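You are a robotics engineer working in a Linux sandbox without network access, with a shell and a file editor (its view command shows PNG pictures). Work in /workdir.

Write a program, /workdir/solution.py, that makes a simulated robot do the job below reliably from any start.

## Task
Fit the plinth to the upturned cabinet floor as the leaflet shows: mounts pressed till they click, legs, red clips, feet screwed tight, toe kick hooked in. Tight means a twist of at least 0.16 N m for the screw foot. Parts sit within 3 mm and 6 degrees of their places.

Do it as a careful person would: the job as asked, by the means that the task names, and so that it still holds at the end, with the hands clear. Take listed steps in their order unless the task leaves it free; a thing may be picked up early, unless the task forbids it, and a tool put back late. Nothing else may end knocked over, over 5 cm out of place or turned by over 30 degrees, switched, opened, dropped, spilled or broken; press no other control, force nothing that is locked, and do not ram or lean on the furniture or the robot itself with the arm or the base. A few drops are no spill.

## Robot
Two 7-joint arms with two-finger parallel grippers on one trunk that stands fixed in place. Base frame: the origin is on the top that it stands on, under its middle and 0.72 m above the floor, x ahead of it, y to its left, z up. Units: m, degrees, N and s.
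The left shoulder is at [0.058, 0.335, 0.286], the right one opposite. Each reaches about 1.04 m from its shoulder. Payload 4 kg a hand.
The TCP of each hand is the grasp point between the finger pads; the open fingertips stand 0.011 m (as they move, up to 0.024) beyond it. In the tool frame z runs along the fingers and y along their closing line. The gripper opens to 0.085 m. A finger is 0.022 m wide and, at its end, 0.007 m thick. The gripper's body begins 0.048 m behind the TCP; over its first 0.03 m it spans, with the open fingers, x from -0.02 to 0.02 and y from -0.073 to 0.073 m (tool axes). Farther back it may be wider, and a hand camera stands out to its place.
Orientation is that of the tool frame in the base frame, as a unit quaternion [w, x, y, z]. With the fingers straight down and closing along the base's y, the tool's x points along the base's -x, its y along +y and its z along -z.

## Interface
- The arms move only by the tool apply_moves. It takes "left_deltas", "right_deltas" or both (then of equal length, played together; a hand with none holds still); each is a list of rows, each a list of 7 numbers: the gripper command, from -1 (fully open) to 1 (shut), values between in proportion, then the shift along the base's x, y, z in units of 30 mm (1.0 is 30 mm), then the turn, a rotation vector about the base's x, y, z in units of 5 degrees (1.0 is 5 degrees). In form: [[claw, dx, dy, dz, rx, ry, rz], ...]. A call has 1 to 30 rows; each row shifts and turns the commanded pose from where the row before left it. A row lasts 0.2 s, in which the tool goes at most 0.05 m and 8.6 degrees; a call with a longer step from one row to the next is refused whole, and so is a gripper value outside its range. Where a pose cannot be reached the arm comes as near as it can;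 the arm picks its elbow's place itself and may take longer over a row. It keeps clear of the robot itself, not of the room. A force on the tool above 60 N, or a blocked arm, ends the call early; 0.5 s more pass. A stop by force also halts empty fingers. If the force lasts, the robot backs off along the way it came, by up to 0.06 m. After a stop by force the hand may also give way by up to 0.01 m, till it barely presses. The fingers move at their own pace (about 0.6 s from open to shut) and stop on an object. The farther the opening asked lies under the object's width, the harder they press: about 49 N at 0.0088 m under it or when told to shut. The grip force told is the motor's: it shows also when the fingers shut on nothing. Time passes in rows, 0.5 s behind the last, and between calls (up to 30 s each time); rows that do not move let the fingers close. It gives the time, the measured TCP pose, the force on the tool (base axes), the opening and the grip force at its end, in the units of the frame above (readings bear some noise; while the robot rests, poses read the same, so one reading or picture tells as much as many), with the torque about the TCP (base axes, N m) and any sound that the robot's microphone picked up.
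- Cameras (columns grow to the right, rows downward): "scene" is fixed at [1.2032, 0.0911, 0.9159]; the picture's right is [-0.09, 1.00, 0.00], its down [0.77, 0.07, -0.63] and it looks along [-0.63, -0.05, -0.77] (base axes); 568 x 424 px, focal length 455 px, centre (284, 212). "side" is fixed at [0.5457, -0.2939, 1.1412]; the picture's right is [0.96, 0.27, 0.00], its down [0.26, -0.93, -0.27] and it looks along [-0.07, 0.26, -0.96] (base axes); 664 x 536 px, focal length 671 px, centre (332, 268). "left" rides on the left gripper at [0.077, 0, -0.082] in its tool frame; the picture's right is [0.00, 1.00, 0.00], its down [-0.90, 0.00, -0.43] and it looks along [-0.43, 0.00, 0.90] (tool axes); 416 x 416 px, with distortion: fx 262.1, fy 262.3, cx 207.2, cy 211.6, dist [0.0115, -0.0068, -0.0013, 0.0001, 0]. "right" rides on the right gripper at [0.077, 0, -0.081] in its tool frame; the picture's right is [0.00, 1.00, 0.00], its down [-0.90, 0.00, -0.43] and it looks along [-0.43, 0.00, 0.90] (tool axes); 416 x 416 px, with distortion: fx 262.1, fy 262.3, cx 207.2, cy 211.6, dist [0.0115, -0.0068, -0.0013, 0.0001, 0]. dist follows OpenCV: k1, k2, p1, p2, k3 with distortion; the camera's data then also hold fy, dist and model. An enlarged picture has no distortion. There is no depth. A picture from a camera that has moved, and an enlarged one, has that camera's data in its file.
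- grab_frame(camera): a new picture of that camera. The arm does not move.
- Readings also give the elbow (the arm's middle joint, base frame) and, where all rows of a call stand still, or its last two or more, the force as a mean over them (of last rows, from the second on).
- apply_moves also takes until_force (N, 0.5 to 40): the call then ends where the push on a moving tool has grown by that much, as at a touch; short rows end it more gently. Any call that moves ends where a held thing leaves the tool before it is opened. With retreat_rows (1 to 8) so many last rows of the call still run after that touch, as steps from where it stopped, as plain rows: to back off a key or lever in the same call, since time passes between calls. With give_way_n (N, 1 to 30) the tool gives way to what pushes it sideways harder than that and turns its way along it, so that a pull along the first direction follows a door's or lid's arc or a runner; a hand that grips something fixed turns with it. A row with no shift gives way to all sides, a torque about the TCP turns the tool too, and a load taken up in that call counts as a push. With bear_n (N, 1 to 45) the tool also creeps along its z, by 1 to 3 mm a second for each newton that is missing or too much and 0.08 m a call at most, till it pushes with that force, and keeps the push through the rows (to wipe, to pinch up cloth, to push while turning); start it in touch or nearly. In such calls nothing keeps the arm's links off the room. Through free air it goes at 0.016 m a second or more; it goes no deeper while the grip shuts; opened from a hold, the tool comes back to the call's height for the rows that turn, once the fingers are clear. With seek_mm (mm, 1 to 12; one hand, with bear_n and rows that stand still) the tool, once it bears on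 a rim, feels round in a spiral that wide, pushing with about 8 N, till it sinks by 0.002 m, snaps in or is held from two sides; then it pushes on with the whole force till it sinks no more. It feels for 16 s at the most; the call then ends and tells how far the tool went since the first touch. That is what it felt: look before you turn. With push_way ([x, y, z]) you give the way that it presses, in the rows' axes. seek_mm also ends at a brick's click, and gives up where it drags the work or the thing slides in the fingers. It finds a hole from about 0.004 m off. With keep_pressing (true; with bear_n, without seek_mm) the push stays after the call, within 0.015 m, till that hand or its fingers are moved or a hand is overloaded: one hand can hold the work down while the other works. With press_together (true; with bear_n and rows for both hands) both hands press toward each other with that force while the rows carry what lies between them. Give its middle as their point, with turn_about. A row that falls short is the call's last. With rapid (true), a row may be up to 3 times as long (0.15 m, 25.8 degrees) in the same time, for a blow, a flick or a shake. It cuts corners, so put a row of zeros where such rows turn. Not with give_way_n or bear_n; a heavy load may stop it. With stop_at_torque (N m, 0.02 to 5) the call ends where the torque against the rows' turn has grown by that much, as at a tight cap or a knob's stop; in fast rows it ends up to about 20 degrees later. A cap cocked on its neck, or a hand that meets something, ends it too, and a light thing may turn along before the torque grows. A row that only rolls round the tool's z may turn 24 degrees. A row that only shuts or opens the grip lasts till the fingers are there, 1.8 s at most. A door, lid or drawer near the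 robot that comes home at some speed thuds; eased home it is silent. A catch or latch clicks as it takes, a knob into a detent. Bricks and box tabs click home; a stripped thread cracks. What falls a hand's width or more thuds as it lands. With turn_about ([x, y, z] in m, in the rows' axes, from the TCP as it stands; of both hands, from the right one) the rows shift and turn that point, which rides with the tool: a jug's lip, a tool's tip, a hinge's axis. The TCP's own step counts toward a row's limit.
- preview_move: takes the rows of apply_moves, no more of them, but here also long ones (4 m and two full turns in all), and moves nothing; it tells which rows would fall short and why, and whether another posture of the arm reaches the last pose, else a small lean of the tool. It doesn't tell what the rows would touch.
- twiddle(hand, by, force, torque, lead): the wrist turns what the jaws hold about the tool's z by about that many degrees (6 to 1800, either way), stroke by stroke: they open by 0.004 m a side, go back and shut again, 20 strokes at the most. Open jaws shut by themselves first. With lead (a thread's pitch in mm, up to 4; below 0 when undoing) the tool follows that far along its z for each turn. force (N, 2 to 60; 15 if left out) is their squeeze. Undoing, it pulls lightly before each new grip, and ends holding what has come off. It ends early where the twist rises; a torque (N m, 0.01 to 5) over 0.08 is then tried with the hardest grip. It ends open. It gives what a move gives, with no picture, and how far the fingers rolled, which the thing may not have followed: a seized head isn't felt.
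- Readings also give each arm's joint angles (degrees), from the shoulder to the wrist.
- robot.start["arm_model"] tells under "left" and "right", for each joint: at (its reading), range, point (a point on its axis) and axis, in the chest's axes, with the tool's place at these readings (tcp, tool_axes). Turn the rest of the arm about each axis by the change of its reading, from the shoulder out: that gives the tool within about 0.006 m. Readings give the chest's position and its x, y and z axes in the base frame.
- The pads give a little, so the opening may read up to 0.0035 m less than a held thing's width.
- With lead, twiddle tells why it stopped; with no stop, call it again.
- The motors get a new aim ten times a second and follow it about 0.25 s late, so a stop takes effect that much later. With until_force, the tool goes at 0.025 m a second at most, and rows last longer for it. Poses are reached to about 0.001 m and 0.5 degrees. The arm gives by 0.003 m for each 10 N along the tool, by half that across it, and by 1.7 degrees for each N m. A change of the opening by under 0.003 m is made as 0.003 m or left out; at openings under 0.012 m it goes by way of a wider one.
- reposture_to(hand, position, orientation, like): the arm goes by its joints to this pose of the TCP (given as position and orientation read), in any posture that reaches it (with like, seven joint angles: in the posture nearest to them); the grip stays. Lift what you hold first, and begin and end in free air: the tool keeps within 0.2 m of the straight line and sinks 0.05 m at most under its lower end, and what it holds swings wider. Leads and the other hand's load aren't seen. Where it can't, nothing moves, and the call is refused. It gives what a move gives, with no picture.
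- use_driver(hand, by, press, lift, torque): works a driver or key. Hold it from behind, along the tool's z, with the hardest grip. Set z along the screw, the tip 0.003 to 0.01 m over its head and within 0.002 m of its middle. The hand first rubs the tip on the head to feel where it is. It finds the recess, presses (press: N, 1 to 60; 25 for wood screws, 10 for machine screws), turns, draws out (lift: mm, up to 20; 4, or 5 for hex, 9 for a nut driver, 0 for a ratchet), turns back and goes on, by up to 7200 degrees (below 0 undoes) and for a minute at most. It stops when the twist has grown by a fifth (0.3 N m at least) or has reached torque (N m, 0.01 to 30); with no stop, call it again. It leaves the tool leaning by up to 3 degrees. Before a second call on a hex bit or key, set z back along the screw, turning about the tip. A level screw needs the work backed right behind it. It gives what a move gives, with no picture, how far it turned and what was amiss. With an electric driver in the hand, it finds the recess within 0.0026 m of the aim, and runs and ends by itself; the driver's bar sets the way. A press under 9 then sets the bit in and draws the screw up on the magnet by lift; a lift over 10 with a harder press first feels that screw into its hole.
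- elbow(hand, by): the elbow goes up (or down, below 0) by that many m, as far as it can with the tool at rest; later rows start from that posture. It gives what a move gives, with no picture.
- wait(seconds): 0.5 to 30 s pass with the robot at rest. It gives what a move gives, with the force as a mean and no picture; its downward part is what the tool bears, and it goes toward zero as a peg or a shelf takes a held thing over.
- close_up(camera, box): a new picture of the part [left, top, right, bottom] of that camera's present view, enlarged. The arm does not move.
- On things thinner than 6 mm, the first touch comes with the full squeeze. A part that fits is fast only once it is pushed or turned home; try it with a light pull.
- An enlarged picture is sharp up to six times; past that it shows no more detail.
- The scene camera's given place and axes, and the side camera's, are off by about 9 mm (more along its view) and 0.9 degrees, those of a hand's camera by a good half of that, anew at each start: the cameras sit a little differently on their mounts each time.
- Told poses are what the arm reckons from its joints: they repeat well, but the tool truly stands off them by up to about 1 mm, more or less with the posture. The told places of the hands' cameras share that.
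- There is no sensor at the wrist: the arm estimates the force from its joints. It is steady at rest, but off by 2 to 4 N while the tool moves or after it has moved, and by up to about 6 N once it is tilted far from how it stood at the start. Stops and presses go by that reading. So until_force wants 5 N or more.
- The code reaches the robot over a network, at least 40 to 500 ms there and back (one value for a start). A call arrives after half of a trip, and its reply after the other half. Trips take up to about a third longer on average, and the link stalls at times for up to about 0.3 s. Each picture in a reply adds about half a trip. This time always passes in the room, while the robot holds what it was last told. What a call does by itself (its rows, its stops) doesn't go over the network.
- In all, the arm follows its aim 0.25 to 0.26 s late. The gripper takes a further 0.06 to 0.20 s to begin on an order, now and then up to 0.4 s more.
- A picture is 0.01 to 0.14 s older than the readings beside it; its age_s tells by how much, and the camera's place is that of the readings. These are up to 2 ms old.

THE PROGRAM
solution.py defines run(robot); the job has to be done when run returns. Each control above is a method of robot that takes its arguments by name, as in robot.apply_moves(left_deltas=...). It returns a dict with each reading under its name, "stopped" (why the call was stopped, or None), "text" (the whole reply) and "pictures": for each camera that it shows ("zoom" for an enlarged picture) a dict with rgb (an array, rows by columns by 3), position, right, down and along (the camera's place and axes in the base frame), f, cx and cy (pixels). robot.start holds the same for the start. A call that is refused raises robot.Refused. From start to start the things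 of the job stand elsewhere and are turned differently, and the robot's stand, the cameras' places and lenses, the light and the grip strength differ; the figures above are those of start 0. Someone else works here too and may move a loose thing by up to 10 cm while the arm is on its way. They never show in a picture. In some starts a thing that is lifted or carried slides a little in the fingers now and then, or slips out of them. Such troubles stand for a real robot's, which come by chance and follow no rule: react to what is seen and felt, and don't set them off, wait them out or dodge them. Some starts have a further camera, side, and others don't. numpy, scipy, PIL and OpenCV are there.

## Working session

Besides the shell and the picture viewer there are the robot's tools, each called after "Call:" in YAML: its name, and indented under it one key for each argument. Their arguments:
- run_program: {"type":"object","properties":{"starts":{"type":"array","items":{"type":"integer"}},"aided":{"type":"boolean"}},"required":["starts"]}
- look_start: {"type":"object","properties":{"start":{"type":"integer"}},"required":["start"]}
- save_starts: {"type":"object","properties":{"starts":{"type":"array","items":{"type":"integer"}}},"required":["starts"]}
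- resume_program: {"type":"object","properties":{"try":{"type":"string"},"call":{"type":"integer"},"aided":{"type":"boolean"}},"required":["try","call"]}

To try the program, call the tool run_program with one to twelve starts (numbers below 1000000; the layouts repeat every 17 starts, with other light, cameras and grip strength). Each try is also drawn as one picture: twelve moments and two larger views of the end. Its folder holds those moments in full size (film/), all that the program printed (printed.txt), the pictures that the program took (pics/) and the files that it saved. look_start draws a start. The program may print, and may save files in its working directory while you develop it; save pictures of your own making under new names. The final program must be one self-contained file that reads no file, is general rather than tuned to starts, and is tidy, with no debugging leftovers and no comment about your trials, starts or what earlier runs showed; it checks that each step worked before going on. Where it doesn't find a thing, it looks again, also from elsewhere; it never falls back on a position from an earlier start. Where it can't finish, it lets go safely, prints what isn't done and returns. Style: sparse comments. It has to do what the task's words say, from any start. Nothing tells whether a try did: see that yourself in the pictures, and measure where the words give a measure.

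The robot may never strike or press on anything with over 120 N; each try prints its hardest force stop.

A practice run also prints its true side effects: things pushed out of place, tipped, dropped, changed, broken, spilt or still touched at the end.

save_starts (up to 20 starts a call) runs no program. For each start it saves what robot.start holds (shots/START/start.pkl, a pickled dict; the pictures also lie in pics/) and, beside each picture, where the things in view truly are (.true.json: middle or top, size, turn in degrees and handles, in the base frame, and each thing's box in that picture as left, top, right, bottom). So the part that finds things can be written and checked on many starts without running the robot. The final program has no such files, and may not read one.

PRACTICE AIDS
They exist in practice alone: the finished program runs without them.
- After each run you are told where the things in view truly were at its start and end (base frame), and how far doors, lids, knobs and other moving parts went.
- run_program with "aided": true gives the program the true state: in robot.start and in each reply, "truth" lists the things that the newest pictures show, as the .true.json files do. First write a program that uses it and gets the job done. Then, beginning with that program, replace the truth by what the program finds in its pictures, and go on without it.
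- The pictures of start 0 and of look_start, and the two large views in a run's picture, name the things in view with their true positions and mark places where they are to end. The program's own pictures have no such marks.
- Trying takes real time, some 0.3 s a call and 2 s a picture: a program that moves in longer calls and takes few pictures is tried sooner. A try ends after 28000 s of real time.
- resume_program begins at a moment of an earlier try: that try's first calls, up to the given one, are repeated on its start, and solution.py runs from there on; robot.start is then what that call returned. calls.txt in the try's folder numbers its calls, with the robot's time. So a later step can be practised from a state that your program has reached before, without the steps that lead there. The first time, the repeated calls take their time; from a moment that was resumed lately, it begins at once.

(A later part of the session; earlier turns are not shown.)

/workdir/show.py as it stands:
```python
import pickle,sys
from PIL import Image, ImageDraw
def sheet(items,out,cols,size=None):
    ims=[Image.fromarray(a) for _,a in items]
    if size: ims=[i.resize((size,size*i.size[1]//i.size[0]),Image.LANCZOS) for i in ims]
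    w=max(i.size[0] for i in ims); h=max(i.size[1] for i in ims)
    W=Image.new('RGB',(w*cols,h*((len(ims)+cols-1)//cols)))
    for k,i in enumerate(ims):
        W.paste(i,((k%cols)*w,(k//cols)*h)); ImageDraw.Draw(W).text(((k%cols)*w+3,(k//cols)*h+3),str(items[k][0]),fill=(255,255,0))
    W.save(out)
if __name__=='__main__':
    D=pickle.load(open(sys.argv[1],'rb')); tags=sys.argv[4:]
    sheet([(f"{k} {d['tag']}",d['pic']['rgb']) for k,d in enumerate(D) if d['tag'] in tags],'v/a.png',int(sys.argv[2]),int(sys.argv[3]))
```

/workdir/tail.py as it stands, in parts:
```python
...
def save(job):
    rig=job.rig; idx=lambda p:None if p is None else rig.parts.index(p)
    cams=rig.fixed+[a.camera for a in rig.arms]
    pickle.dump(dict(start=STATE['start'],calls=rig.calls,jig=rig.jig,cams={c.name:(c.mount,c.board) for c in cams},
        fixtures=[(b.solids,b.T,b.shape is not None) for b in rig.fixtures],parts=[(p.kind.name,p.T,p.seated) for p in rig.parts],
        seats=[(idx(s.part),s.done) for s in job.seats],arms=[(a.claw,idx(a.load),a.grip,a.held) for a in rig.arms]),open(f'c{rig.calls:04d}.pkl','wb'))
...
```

Call:
run_program:
  starts: [85,86,87,88,89,90,91,92]

```text
start 85: the program ran to its end; ended at 1701 s after 682 calls; force stops 0; side effects: none; picture: runs/023_start85/film.png
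truly, at the start (base frame, m): square plinth leg middle [0.569, 0.216, 0.056], turned 45.0 degrees; square plinth leg middle [0.736, 0.465, 0.013], turned 59.0 degrees; square plinth leg middle [0.826, 0.198, 0.056], turned 126.0 degrees; square plinth leg middle [0.653, 0.126, 0.056], turned 151.0 degrees; toe kick clip middle [0.834, 0.321, 0.008], turned -22.0 degrees; toe kick clip middle [0.754, 0.386, 0.016], turned 130.0 degrees; toe kick middle [0.383, 0.105, 0.063], turned 45.0 degrees; leg mount middle [0.18, -0.298, 0.032], turned 133.0 degrees; leg mount middle [0.235, -0.38, 0.023], turned -154.0 degrees; leg mount middle [0.247, -0.255, 0.034], turned 45.0 degrees; leg mount middle [0.113, -0.116, 0.023], turned 169.0 degrees; screw foot middle [0.107, -0.231, 0.028], turned 160.0 degrees; screw foot middle [0.214, -0.098, 0.028], turned 173.0 degrees; screw foot middle [0.73, 0.209, 0.028], turned 102.0 degrees; screw foot middle [0.832, 0.101, 0.014], turned -74.0 degrees; upturned cabinet floor middle [0.499, -0.011, 0.023], turned 45.0 degrees
truly, at the end (base frame, m): square plinth leg middle [0.535, 0.117, 0.079], turned 46.0 degrees; square plinth leg middle [0.371, -0.045, 0.079], turned -44.0 degrees; square plinth leg middle [0.449, -0.123, 0.079], turned 45.0 degrees; square plinth leg middle [0.612, 0.039, 0.079], turned 134.0 degrees; toe kick clip middle [0.62, 0.031, 0.064], turned 44.0 degrees; toe kick clip middle [0.456, -0.131, 0.064], turned 45.0 degrees; toe kick middle [0.559, -0.07, 0.081], turned 45.0 degrees; leg mount middle [0.612, 0.038, 0.038], turned -135.0 degrees; leg mount middle [0.535, 0.117, 0.038], turned -135.0 degrees; leg mount middle [0.449, -0.123, 0.038], turned 45.0 degrees; leg mount middle [0.371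, -0.045, 0.038], turned -135.0 degrees; screw foot middle [0.535, 0.117, 0.121], turned -106.0 degrees; screw foot middle [0.612, 0.039, 0.121], turned 14.0 degrees; screw foot middle [0.449, -0.123, 0.121], turned -163.0 degrees; screw foot middle [0.371, -0.045, 0.121], turned -1.0 degrees
Trying again: the left hand missed the clip.

start 86: the program ran to its end; ended at 1752 s after 706 calls; force stops 0; side effects: none; picture: runs/023_start86/film.png
truly, at the start (base frame, m): square plinth leg middle [0.569, 0.216, 0.056], turned 45.0 degrees; square plinth leg middle [0.831, 0.21, 0.056], turned -26.0 degrees; square plinth leg middle [0.754, 0.426, 0.013], turned 132.0 degrees; square plinth leg middle [0.651, 0.401, 0.056], turned -65.0 degrees; toe kick clip middle [0.759, 0.031, 0.015], turned -54.0 degrees; toe kick clip middle [0.548, 0.285, 0.022], turned 21.0 degrees; toe kick middle [0.353, 0.125, 0.049], turned -134.0 degrees; leg mount middle [0.143, -0.069, 0.019], turned 117.0 degrees; leg mount middle [0.409, -0.192, 0.03], turned 152.0 degrees; leg mount middle [0.175, -0.279, 0.032], turned 131.0 degrees; leg mount middle [0.318, -0.184, 0.034], turned 45.0 degrees; screw foot middle [0.182, -0.003, 0.014], turned -56.0 degrees; screw foot middle [0.184, -0.184, 0.028], turned -130.0 degrees; screw foot middle [0.679, 0.245, 0.028], turned -58.0 degrees; screw foot middle [0.689, 0.088, 0.028], turned 118.0 degrees; plinth leaflet middle [0.207, 0.236, 0.133], turned 46.0 degrees
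truly, at the end (base frame, m): square plinth leg middle [0.535, 0.116, 0.079], turned 45.0 degrees; square plinth leg middle [0.371, -0.045, 0.079], turned -134.0 degrees; square plinth leg middle [0.449, -0.123, 0.079], turned 135.0 degrees; square plinth leg middle [0.612, 0.038, 0.079], turned -136.0 degrees; toe kick clip middle [0.456, -0.131, 0.064], turned 45.0 degrees; toe kick clip middle [0.62, 0.031, 0.064], turned 45.0 degrees; toe kick middle [0.559, -0.071, 0.081], turned 44.0 degrees; leg mount middle [0.535, 0.116, 0.038], turned -135.0 degrees; leg mount middle [0.612, 0.038, 0.038], turned -135.0 degrees; leg mount middle [0.449, -0.124, 0.038], turned -135.0 degrees; leg mount middle [0.371, -0.045, 0.038], turned 45.0 degrees; screw foot middle [0.535, 0.116, 0.121], turned -119.0 degrees; screw foot middle [0.449, -0.123, 0.121], turned 29.0 degrees; screw foot middle [0.612, 0.038, 0.121], turned -12.0 degrees; screw foot middle [0.371, -0.045, 0.121], turned -154.0 degrees
Trying again: the left hand missed the mount.
Trying again: the left hand missed the mount.

start 87: the program ran to its end; ended at 2027 s after 1041 calls; force stops 0; side effects: plinth kick on the floor; picture: runs/023_start87/film.png
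truly, at the start (base frame, m): square plinth leg middle [0.569, 0.216, 0.056], turned 45.0 degrees; square plinth leg middle [0.646, 0.148, 0.056], turned 155.0 degrees; square plinth leg middle [0.83, 0.205, 0.056], turned 55.0 degrees; square plinth leg middle [0.549, 0.402, 0.013], turned -136.0 degrees; toe kick clip middle [0.526, 0.278, 0.022], turned 57.0 degrees; toe kick clip middle [0.631, 0.387, 0.022], turned -14.0 degrees; toe kick middle [0.383, 0.105, 0.063], turned 45.0 degrees; leg mount middle [0.141, -0.255, 0.032], turned -98.0 degrees; leg mount middle [0.443, -0.219, 0.03], turned 144.0 degrees; leg mount middle [0.192, -0.329, 0.024], turned 56.0 degrees; leg mount middle [0.276, -0.135, 0.032], turned 60.0 degrees; screw foot middle [0.117, -0.158, 0.028], turned -139.0 degrees; screw foot middle [0.161, -0.095, 0.028], turned 100.0 degrees; screw foot middle [0.7, 0.219, 0.028], turned 45.0 degrees; screw foot middle [0.817, 0.081, 0.014], turned -93.0 degrees; upturned cabinet floor middle [0.499, -0.011, 0.023], turned 45.0 degrees
truly, at the end (base frame, m): square plinth leg middle [0.535, 0.117, 0.079], turned 46.0 degrees; square plinth leg middle [0.612, 0.038, 0.079], turned 135.0 degrees; square plinth leg middle [0.449, -0.124, 0.079], turned 45.0 degrees; square plinth leg middle [0.371, -0.045, 0.079], turned 135.0 degrees; toe kick clip middle [0.62, 0.031, 0.064], turned 45.0 degrees; toe kick clip middle [0.456, -0.131, 0.064], turned 45.0 degrees; toe kick middle [1.147, -0.229, -0.709], turned 54.0 degrees; leg mount middle [0.535, 0.117, 0.038], turned -135.0 degrees; leg mount middle [0.449, -0.123, 0.038], turned 45.0 degrees; leg mount middle [0.612, 0.038, 0.038], turned 45.0 degrees; leg mount middle [0.371, -0.045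, 0.038], turned 45.0 degrees; screw foot middle [0.371, -0.045, 0.121], turned 31.0 degrees; screw foot middle [0.449, -0.124, 0.121], turned -29.0 degrees; screw foot middle [0.612, 0.038, 0.121], turned 20.0 degrees; screw foot middle [0.535, 0.117, 0.121], turned -58.0 degrees
Trying again: a toe kick is not seen in its place.
Stopped: a toe kick was not found. Not done: toe kick.

start 88: the program ran to its end; ended at 1872 s after 655 calls; force stops 0; side effects: none; picture: runs/023_start88/film.png
truly, at the start (base frame, m): square plinth leg middle [0.569, 0.216, 0.056], turned 45.0 degrees; square plinth leg middle [0.631, 0.365, 0.056], turned 130.0 degrees; square plinth leg middle [0.531, 0.355, 0.013], turned -113.0 degrees; square plinth leg middle [0.668, 0.397, 0.056], turned -98.0 degrees; toe kick clip middle [0.768, 0.038, 0.016], turned -12.0 degrees; toe kick clip middle [0.757, 0.157, 0.022], turned 104.0 degrees; toe kick middle [0.383, 0.105, 0.063], turned 45.0 degrees; leg mount middle [0.114, -0.251, 0.024], turned 52.0 degrees; leg mount middle [0.074, -0.157, 0.023], turned 118.0 degrees; leg mount middle [0.188, -0.022, 0.016], turned -142.0 degrees; leg mount middle [0.175, -0.292, 0.032], turned -59.0 degrees; screw foot middle [0.267, -0.111, 0.028], turned -165.0 degrees; screw foot middle [0.174, -0.429, 0.014], turned 19.0 degrees; screw foot middle [0.7, 0.219, 0.028], turned 45.0 degrees; screw foot middle [0.812, 0.231, 0.028], turned 138.0 degrees; plinth leaflet middle [0.272, 0.265, 0.133], turned 53.0 degrees
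truly, at the end (base frame, m): square plinth leg middle [0.535, 0.117, 0.079], turned 45.0 degrees; square plinth leg middle [0.372, -0.045, 0.079], turned 45.0 degrees; square plinth leg middle [0.449, -0.123, 0.079], turned 44.0 degrees; square plinth leg middle [0.612, 0.039, 0.079], turned -136.0 degrees; toe kick clip middle [0.619, 0.031, 0.064], turned 44.0 degrees; toe kick clip middle [0.456, -0.131, 0.064], turned 44.0 degrees; toe kick middle [0.558, -0.071, 0.081], turned 45.0 degrees; leg mount middle [0.371, -0.045, 0.038], turned 45.0 degrees; leg mount middle [0.449, -0.123, 0.038], turned -135.0 degrees; leg mount middle [0.535, 0.117, 0.038], turned -135.0 degrees; leg mount middle [0.612, 0.038, 0.038], turned 45.0 degrees; screw foot middle [0.372, -0.045, 0.121], turned -135.0 degrees; screw foot middle [0.449, -0.123, 0.121], turned 46.0 degrees; screw foot middle [0.612, 0.039, 0.121], turned 104.0 degrees; screw foot middle [0.535, 0.117, 0.121], turned 151.0 degrees

start 89: the program ran to its end; ended at 2416 s after 1494 calls; force stops 0; side effects: none; picture: runs/023_start89/film.png
truly, at the start (base frame, m): square plinth leg middle [0.569, 0.216, 0.056], turned 45.0 degrees; square plinth leg middle [0.612, 0.194, 0.056], turned 43.0 degrees; square plinth leg middle [0.57, 0.422, 0.013], turned -31.0 degrees; square plinth leg middle [0.535, 0.324, 0.042], turned 46.0 degrees; toe kick clip middle [0.754, 0.167, 0.022], turned -2.0 degrees; toe kick clip middle [0.844, 0.326, 0.008], turned 147.0 degrees; toe kick middle [0.383, 0.105, 0.063], turned 45.0 degrees; leg mount middle [0.232, -0.35, 0.03], turned 66.0 degrees; leg mount middle [0.284, -0.113, 0.03], turned -176.0 degrees; leg mount middle [0.247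, -0.255, 0.034], turned 45.0 degrees; leg mount middle [0.145, -0.125, 0.032], turned -11.0 degrees; screw foot middle [0.115, -0.226, 0.028], turned -24.0 degrees; screw foot middle [0.228, -0.06, 0.028], turned 54.0 degrees; screw foot middle [0.716, 0.233, 0.028], turned -58.0 degrees; screw foot middle [0.825, 0.206, 0.028], turned 165.0 degrees; upturned cabinet floor middle [0.499, -0.011, 0.023], turned 45.0 degrees
truly, at the end (base frame, m): square plinth leg middle [0.569, 0.216, 0.056], turned 45.0 degrees; square plinth leg middle [0.612, 0.194, 0.056], turned 44.0 degrees; square plinth leg middle [0.57, 0.422, 0.013], turned -31.0 degrees; square plinth leg middle [0.535, 0.324, 0.042], turned 46.0 degrees; toe kick clip middle [0.754, 0.167, 0.022], turned -2.0 degrees; toe kick clip middle [0.844, 0.326, 0.008], turned 147.0 degrees; toe kick middle [0.383, 0.105, 0.063], turned 45.0 degrees; leg mount middle [0.557, 0.097, 0.057], turned -54.0 degrees; leg mount middle [0.534, 0.116, 0.038], turned 45.0 degrees; leg mount middle [0.449, -0.124, 0.038], turned 45.0 degrees; leg mount middle [0.372, -0.046, 0.038], turned 45.0 degrees; screw foot middle [0.115, -0.226, 0.028], turned -24.0 degrees; screw foot middle [0.229, -0.06, 0.028], turned 54.0 degrees; screw foot middle [0.716, 0.233, 0.028], turned -58.0 degrees; screw foot middle [0.825, 0.206, 0.028], turned 165.0 degrees
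Trying again: the mount has moved.
Trying again: the mount has moved.
Trying again: the mount has moved.
Trying again: the mount has moved.
Trying again: the mount has moved.
Trying again: the mount has moved.
Trying again: the mount has moved.
Trying again: the mount has moved.
Trying again: the mount has moved.
Trying again: the mount has moved.
Trying again: the mount has moved.
Trying again: the mount has moved.
Trying again: the mount has moved.
Trying again: the mount has moved.
Trying again: the mount has moved.
Trying again: the mount has moved.
Trying again: the mount has moved.
Trying again: the mount has moved.
Trying again: the mount has moved.
Trying again: the mount has moved.
Trying again: the mount has moved.
Trying again: the mount has moved.
Trying again: the mount has moved.
Trying again: the mount has moved.
Trying again: the mount has moved.
Stopped: the mount has moved. Not done: mount, leg, leg, leg, leg, clip, clip, foot, foot, foot, foot, toe kick.

start 90: the program ran to its end; ended at 1776 s after 690 calls; force stops 0; side effects: none; picture: runs/023_start90/film.png
truly, at the start (base frame, m): square plinth leg middle [0.569, 0.216, 0.056], turned 45.0 degrees; square plinth leg middle [0.457, 0.24, 0.042], turned 116.0 degrees; square plinth leg middle [0.675, 0.385, 0.056], turned 40.0 degrees; square plinth leg middle [0.621, 0.185, 0.056], turned 139.0 degrees; toe kick clip middle [0.708, 0.076, 0.022], turned -119.0 degrees; toe kick clip middle [0.651, 0.127, 0.022], turned -71.0 degrees; toe kick middle [0.383, 0.105, 0.063], turned 45.0 degrees; leg mount middle [0.153, -0.265, 0.032], turned -134.0 degrees; leg mount middle [0.378, -0.244, 0.034], turned 45.0 degrees; leg mount middle [0.148, -0.088, 0.023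], turned 89.0 degrees; leg mount middle [0.318, -0.184, 0.034], turned 45.0 degrees; screw foot middle [0.083, -0.179, 0.028], turned -176.0 degrees; screw foot middle [0.207, -0.305, 0.028], turned -7.0 degrees; screw foot middle [0.725, 0.2, 0.028], turned -153.0 degrees; screw foot middle [0.522, 0.375, 0.014], turned -143.0 degrees; plinth leaflet middle [0.228, 0.239, 0.133], turned 39.0 degrees
truly, at the end (base frame, m): square plinth leg middle [0.371, -0.045, 0.079], turned 45.0 degrees; square plinth leg middle [0.535, 0.117, 0.079], turned 135.0 degrees; square plinth leg middle [0.612, 0.039, 0.079], turned 45.0 degrees; square plinth leg middle [0.449, -0.123, 0.079], turned 134.0 degrees; toe kick clip middle [0.456, -0.131, 0.064], turned 45.0 degrees; toe kick clip middle [0.62, 0.031, 0.064], turned 45.0 degrees; toe kick middle [0.559, -0.071, 0.081], turned 45.0 degrees; leg mount middle [0.371, -0.045, 0.038], turned -135.0 degrees; leg mount middle [0.612, 0.038, 0.038], turned 45.0 degrees; leg mount middle [0.535, 0.117, 0.038], turned 45.0 degrees; leg mount middle [0.449, -0.123, 0.038], turned 45.0 degrees; screw foot middle [0.371, -0.045, 0.121], turned -119.0 degrees; screw foot middle [0.449, -0.123, 0.121], turned 104.0 degrees; screw foot middle [0.612, 0.039, 0.121], turned -105.0 degrees; screw foot middle [0.535, 0.117, 0.121], turned -51.0 degrees
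Trying again: the leg has moved.
Trying again: the right hand missed the clip.

start 91: the program ran to its end; ended at 1778 s after 599 calls; force stops 0; side effects: none; picture: runs/023_start91/film.png
truly, at the start (base frame, m): square plinth leg middle [0.569, 0.216, 0.056], turned 45.0 degrees; square plinth leg middle [0.713, 0.162, 0.056], turned 33.0 degrees; square plinth leg middle [0.669, 0.129, 0.056], turned 97.0 degrees; square plinth leg middle [0.636, 0.395, 0.056], turned -132.0 degrees; toe kick clip middle [0.558, 0.311, 0.022], turned -54.0 degrees; toe kick clip middle [0.843, 0.234, 0.022], turned -31.0 degrees; toe kick middle [0.383, 0.105, 0.063], turned 45.0 degrees; leg mount middle [0.257, -0.376, 0.032], turned 94.0 degrees; leg mount middle [0.378, -0.244, 0.034], turned 45.0 degrees; leg mount middle [0.206, -0.206, 0.03], turned -136.0 degrees; leg mount middle [0.318, -0.184, 0.034], turned 45.0 degrees; screw foot middle [0.066, -0.069, 0.014], turned -57.0 degrees; screw foot middle [0.245, -0.081, 0.028], turned -61.0 degrees; screw foot middle [0.69, 0.229, 0.028], turned 108.0 degrees; screw foot middle [0.468, 0.305, 0.014], turned 120.0 degrees; plinth leaflet middle [0.228, 0.246, 0.133], turned 46.0 degrees
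truly, at the end (base frame, m): square plinth leg middle [0.534, 0.116, 0.079], turned 45.0 degrees; square plinth leg middle [0.371, -0.045, 0.079], turned 46.0 degrees; square plinth leg middle [0.449, -0.124, 0.079], turned 44.0 degrees; square plinth leg middle [0.612, 0.038, 0.079], turned 136.0 degrees; toe kick clip middle [0.619, 0.031, 0.064], turned 44.0 degrees; toe kick clip middle [0.456, -0.131, 0.064], turned 44.0 degrees; toe kick middle [0.559, -0.071, 0.081], turned 44.0 degrees; leg mount middle [0.535, 0.116, 0.038], turned -135.0 degrees; leg mount middle [0.612, 0.038, 0.038], turned 45.0 degrees; leg mount middle [0.371, -0.045, 0.038], turned -135.0 degrees; leg mount middle [0.449, -0.124, 0.038], turned 45.0 degrees; screw foot middle [0.449, -0.124, 0.121], turned 22.0 degrees; screw foot middle [0.371, -0.045, 0.121], turned -59.0 degrees; screw foot middle [0.612, 0.038, 0.121], turned -178.0 degrees; screw foot middle [0.534, 0.116, 0.121], turned -135.0 degrees

start 92: the program ran to its end; ended at 1902 s after 653 calls; force stops 0; side effects: none; picture: runs/023_start92/film.png
truly, at the start (base frame, m): square plinth leg middle [0.45, 0.255, 0.056], turned 90.0 degrees; square plinth leg middle [0.726, 0.397, 0.042], turned -137.0 degrees; square plinth leg middle [0.403, 0.336, 0.056], turned -56.0 degrees; square plinth leg middle [0.294, 0.302, 0.013], turned -95.0 degrees; toe kick clip middle [0.383, 0.404, 0.022], turned 29.0 degrees; toe kick clip middle [0.665, 0.338, 0.022], turned -28.0 degrees; toe kick middle [0.396, 0.045, 0.063], turned 90.0 degrees; leg mount middle [0.508, -0.383, 0.03], turned 121.0 degrees; leg mount middle [0.64, -0.205, 0.034], turned 90.0 degrees; leg mount middle [0.406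, -0.358, 0.032], turned -8.0 degrees; leg mount middle [0.499, -0.173, 0.03], turned 118.0 degrees; screw foot middle [0.633, -0.389, 0.028], turned -1.0 degrees; screw foot middle [0.385, -0.153, 0.028], turned -9.0 degrees; screw foot middle [0.505, 0.392, 0.028], turned -179.0 degrees; screw foot middle [0.585, 0.546, 0.014], turned -164.0 degrees; upturned cabinet floor middle [0.56, 0.045, 0.023], turned 90.0 degrees
truly, at the end (base frame, m): square plinth leg middle [0.606, 0.16, 0.079], turned 91.0 degrees; square plinth leg middle [0.495, -0.069, 0.079], turned -179.0 degrees; square plinth leg middle [0.496, 0.161, 0.079], turned -89.0 degrees; square plinth leg middle [0.605, -0.07, 0.079], turned -179.0 degrees; toe kick clip middle [0.615, -0.069, 0.064], turned 93.0 degrees; toe kick clip middle [0.616, 0.161, 0.064], turned 93.0 degrees; toe kick middle [0.645, 0.047, 0.081], turned 90.0 degrees; leg mount middle [0.496, 0.161, 0.038], turned -90.0 degrees; leg mount middle [0.605, -0.07, 0.038], turned 90.0 degrees; leg mount middle [0.495, -0.069, 0.038], turned 90.0 degrees; leg mount middle [0.606, 0.16, 0.038], turned -90.0 degrees; screw foot middle [0.605, -0.07, 0.121], turned 91.0 degrees; screw foot middle [0.495, -0.069, 0.121], turned -1.0 degrees; screw foot middle [0.606, 0.16, 0.121], turned -141.0 degrees; screw foot middle [0.496, 0.161, 0.121], turned 1.0 degrees; orange t-shirt middle [0.233, -0.478, 0.044], its own corners (two of the hem, then the upper outer ends) [[0.327, -0.47, 0.003], [0.223, -0.496, 0.002], [0.314, -0.349, 0.012], [0.302, -0.537, 0.001]], the middle of its top edge [0.123, -0.446, 0.005], 12% lying open
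```

```bash
cd /workdir && cp solution.py clean_023.py && ls runs/023_start87 runs/023_start87/film && tail -n 5 runs/023_start87/calls.txt | cut -c1-250; wc -l runs/023_start87/calls.txt; ls runs/023_start87/pics | wc -l; cat sh.py; cat xraw.py
```

```text
runs/023_start87:
calls.txt
film
film.png
pics
printed.txt
solution.py

runs/023_start87/film:
00_0s.png
01_39s.png
02_96s.png
03_172s.png
04_243s.png
05_347s.png
06_536s.png
07_815s.png
08_1070s.png
09_1363s.png
10_1738s.png
11_2027s.png
1037 2021.4 s close_up
1038 2021.7 s close_up
1039 2022.0 s close_up
1040 2025.9 s reposture_to
1041 2027.0 s wait
1041 runs/023_start87/calls.txt
1056
import sys,glob,os,numpy as np
from PIL import Image
from show import sheet
d=sys.argv[1]; fs=[f for p in sys.argv[4:] for f in sorted(glob.glob(f'runs/{d}/f*{p}*.jpg'))]
sheet([(os.path.basename(f)[1:-4],np.array(Image.open(f))) for f in fs[:24]],'v/a.png',int(sys.argv[2]),int(sys.argv[3]))
import numpy as np
np.set_printoptions(precision=2,suppress=True,linewidth=200)
def show(tag,r,s='left'):
    print(tag,np.array(r[s+'_position'])*1e3,'F',np.array(r[s+'_wrist_force']),'M',np.array(r[s+'_torque']),'w',round(r[s+'_grip_width']*1e3,1),r.get('stopped') or '')
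def truth(robot,names=('toe kick clip','square plinth leg'),near=(.65,0)):
    r=robot.grab_frame(camera='scene')
    for t in r.get('truth',[]):
        if t['name'] in names and np.hypot(t['centre'][0]-near[0],t['centre'][1]-near[1])<.05: print('   ',t['name'],np.array(t['centre'])*1e3,t['yaw'],t['tilt'])
```

View /workdir/runs/023_start87/film.png

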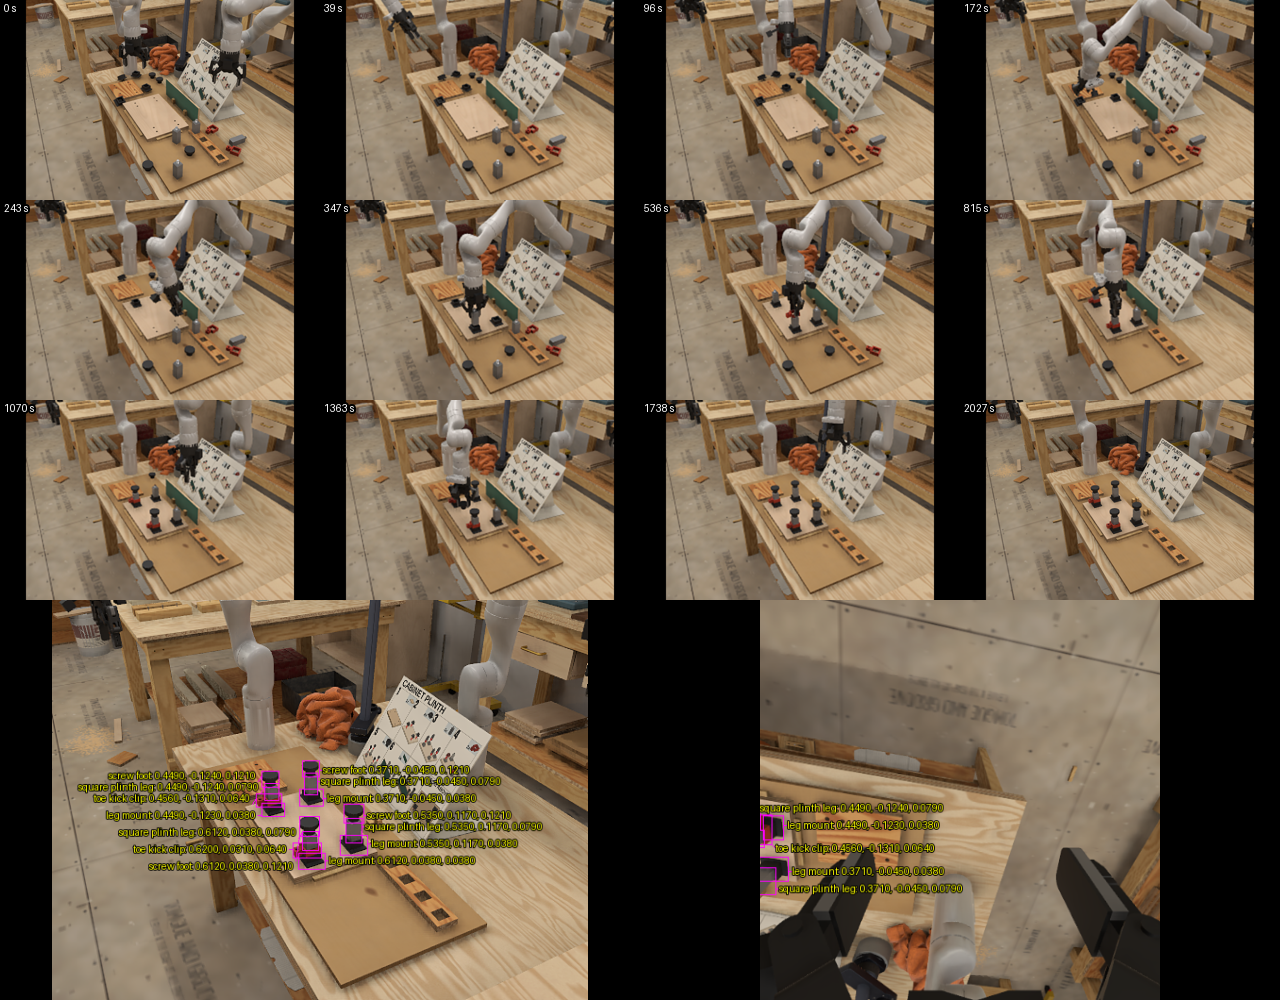

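```bash
cd /workdir && grep -n twiddle runs/023_start87/calls.txt | tail -n 2; n=$(grep twiddle runs/023_start87/calls.txt | tail -n 1 | cut -d' ' -f1); sed -n "$n,$((n+75))p" runs/023_start87/calls.txt | tr '\n' ';'; ls runs/023_start87/pics | grep png | awk -F_ -v n=$n '$1>n-5 && $1<n+140' | tr '\n' ' '; cat mont.py
```

```text
538:538 1529.5 s twiddle
539:539 1568.8 s twiddle
539 1568.8 s twiddle;540 1569.8 s apply_moves;541 1570.7 s apply_moves;542 1572.1 s apply_moves;543 1572.3 s close_up;544 1577.6 s reposture_to;545 1578.8 s wait;546 1580.0 s apply_moves;547 1580.2 s close_up;548 1581.3 s apply_moves;549 1585.2 s apply_moves;550 1586.5 s apply_moves;551 1589.1 s apply_moves;552 1589.2 s close_up;553 1595.2 s reposture_to;554 1597.8 s reposture_to;555 1599.2 s reposture_to;556 1600.4 s wait;557 1600.5 s close_up;558 1603.9 s reposture_to;559 1606.9 s reposture_to;560 1608.1 s wait;561 1609.3 s apply_moves;562 1609.5 s close_up;563 1613.0 s reposture_to;564 1615.5 s reposture_to;565 1616.6 s wait;566 1618.0 s apply_moves;567 1622.3 s apply_moves;568 1623.4 s wait;569 1623.6 s close_up;570 1626.4 s apply_moves;571 1627.3 s apply_moves;572 1628.4 s wait;573 1628.5 s close_up;574 1631.7 s apply_moves;575 1634.0 s apply_moves;576 1635.3 s apply_moves;577 1636.7 s apply_moves;578 1638.0 s apply_moves;579 1639.2 s apply_moves;580 1639.3 s close_up;581 1641.8 s reposture_to;582 1642.9 s wait;583 1644.4 s apply_moves;584 1644.5 s close_up;585 1644.8 s close_up;586 1645.0 s close_up;587 1645.2 s close_up;588 1649.9 s reposture_to;589 1651.0 s wait;590 1651.2 s close_up;591 1651.4 s close_up;592 1651.6 s close_up;593 1651.8 s close_up;594 1658.8 s reposture_to;595 1660.0 s wait;596 1663.2 s reposture_to;597 1664.3 s wait;598 1664.5 s close_up;599 1664.7 s close_up;600 1664.9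 s close_up;601 1665.1 s close_up;602 1669.0 s reposture_to;603 1670.1 s wait;604 1676.3 s reposture_to;605 1677.4 s wait;606 1677.6 s close_up;607 1677.8 s close_up;608 1678.0 s close_up;609 1678.3 s close_up;610 1681.6 s reposture_to;611 1682.7 s wait;612 1682.8 s close_up;613 1683.1 s close_up;614 1683.3 s close_up;539_zoom.png 544_zoom.png 548_zoom.png 554_zoom.png 561_zoom.png 567_zoom.png 570_zoom.png 574_zoom.png 580_zoom.png 587_zoom.png 598_zoom.png 602_zoom.png 607_zoom.png 612_zoom.png 617_zoom.png 624_zoom.png 628_zoom.png 635_zoom.png 639_zoom.png 640_zoom.png 641_zoom.png 642_zoom.png 645_zoom.png 646_zoom.png 648_zoom.png 649_zoom.png 654_zoom.png 655_zoom.png 656_zoom.png 657_zoom.png 662_zoom.png 663_zoom.png 664_zoom.png 665_zoom.png 668_zoom.png 669_zoom.png 670_zoom.png 671_zoom.png 674_zoom.png 675_zoom.png 676_zoom.png 677_zoom.png import sys,glob
from PIL import Image, ImageDraw
out=sys.argv[1]; cols=int(sys.argv[2]); fs=sys.argv[3:]
ims=[Image.open(f).convert('RGB') for f in fs]
w=max(i.size[0] for i in ims); h=max(i.size[1] for i in ims)
W=Image.new('RGB',(w*cols,h*((len(ims)+cols-1)//cols)))
for k,i in enumerate(ims):
    W.paste(i,((k%cols)*w,(k//cols)*h)); ImageDraw.Draw(W).text(((k%cols)*w+3,(k//cols)*h+3),fs[k].split('/')[-1],fill=(255,255,0))
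W.save(out)
```

```bash
cd /workdir && cat > mt.py <<'EOF'
import sys,glob
from PIL import Image, ImageDraw
run=sys.argv[1]; cols=int(sys.argv[2]); size=int(sys.argv[3])
fs=[]
for a in sys.argv[4:]:
    if '-' in a:
        lo,hi=map(int,a.split('-')); fs+=[f for f in sorted(glob.glob(f'runs/{run}/pics/*.png'),key=lambda f:int(f.split('/')[-1].split('_')[0])) if lo<=int(f.split('/')[-1].split('_')[0])<=hi]
    else: fs+=glob.glob(f'runs/{run}/pics/{int(a):03d}_*.png')
W=Image.new('RGB',(size*cols,size*((len(fs)+cols-1)//cols)))
for k,f in enumerate(fs):
    i=Image.open(f).convert('RGB'); i.thumbnail((size,size))
    W.paste(i,((k%cols)*size,(k//cols)*size)); ImageDraw.Draw(W).text(((k%cols)*size+3,(k//cols)*size+3),f.split('/')[-1],fill=(255,255,0))
W.save('v/a.png')
EOF
python3 mt.py 023_start87 4 400 598-642
```

```text
(no output)
```

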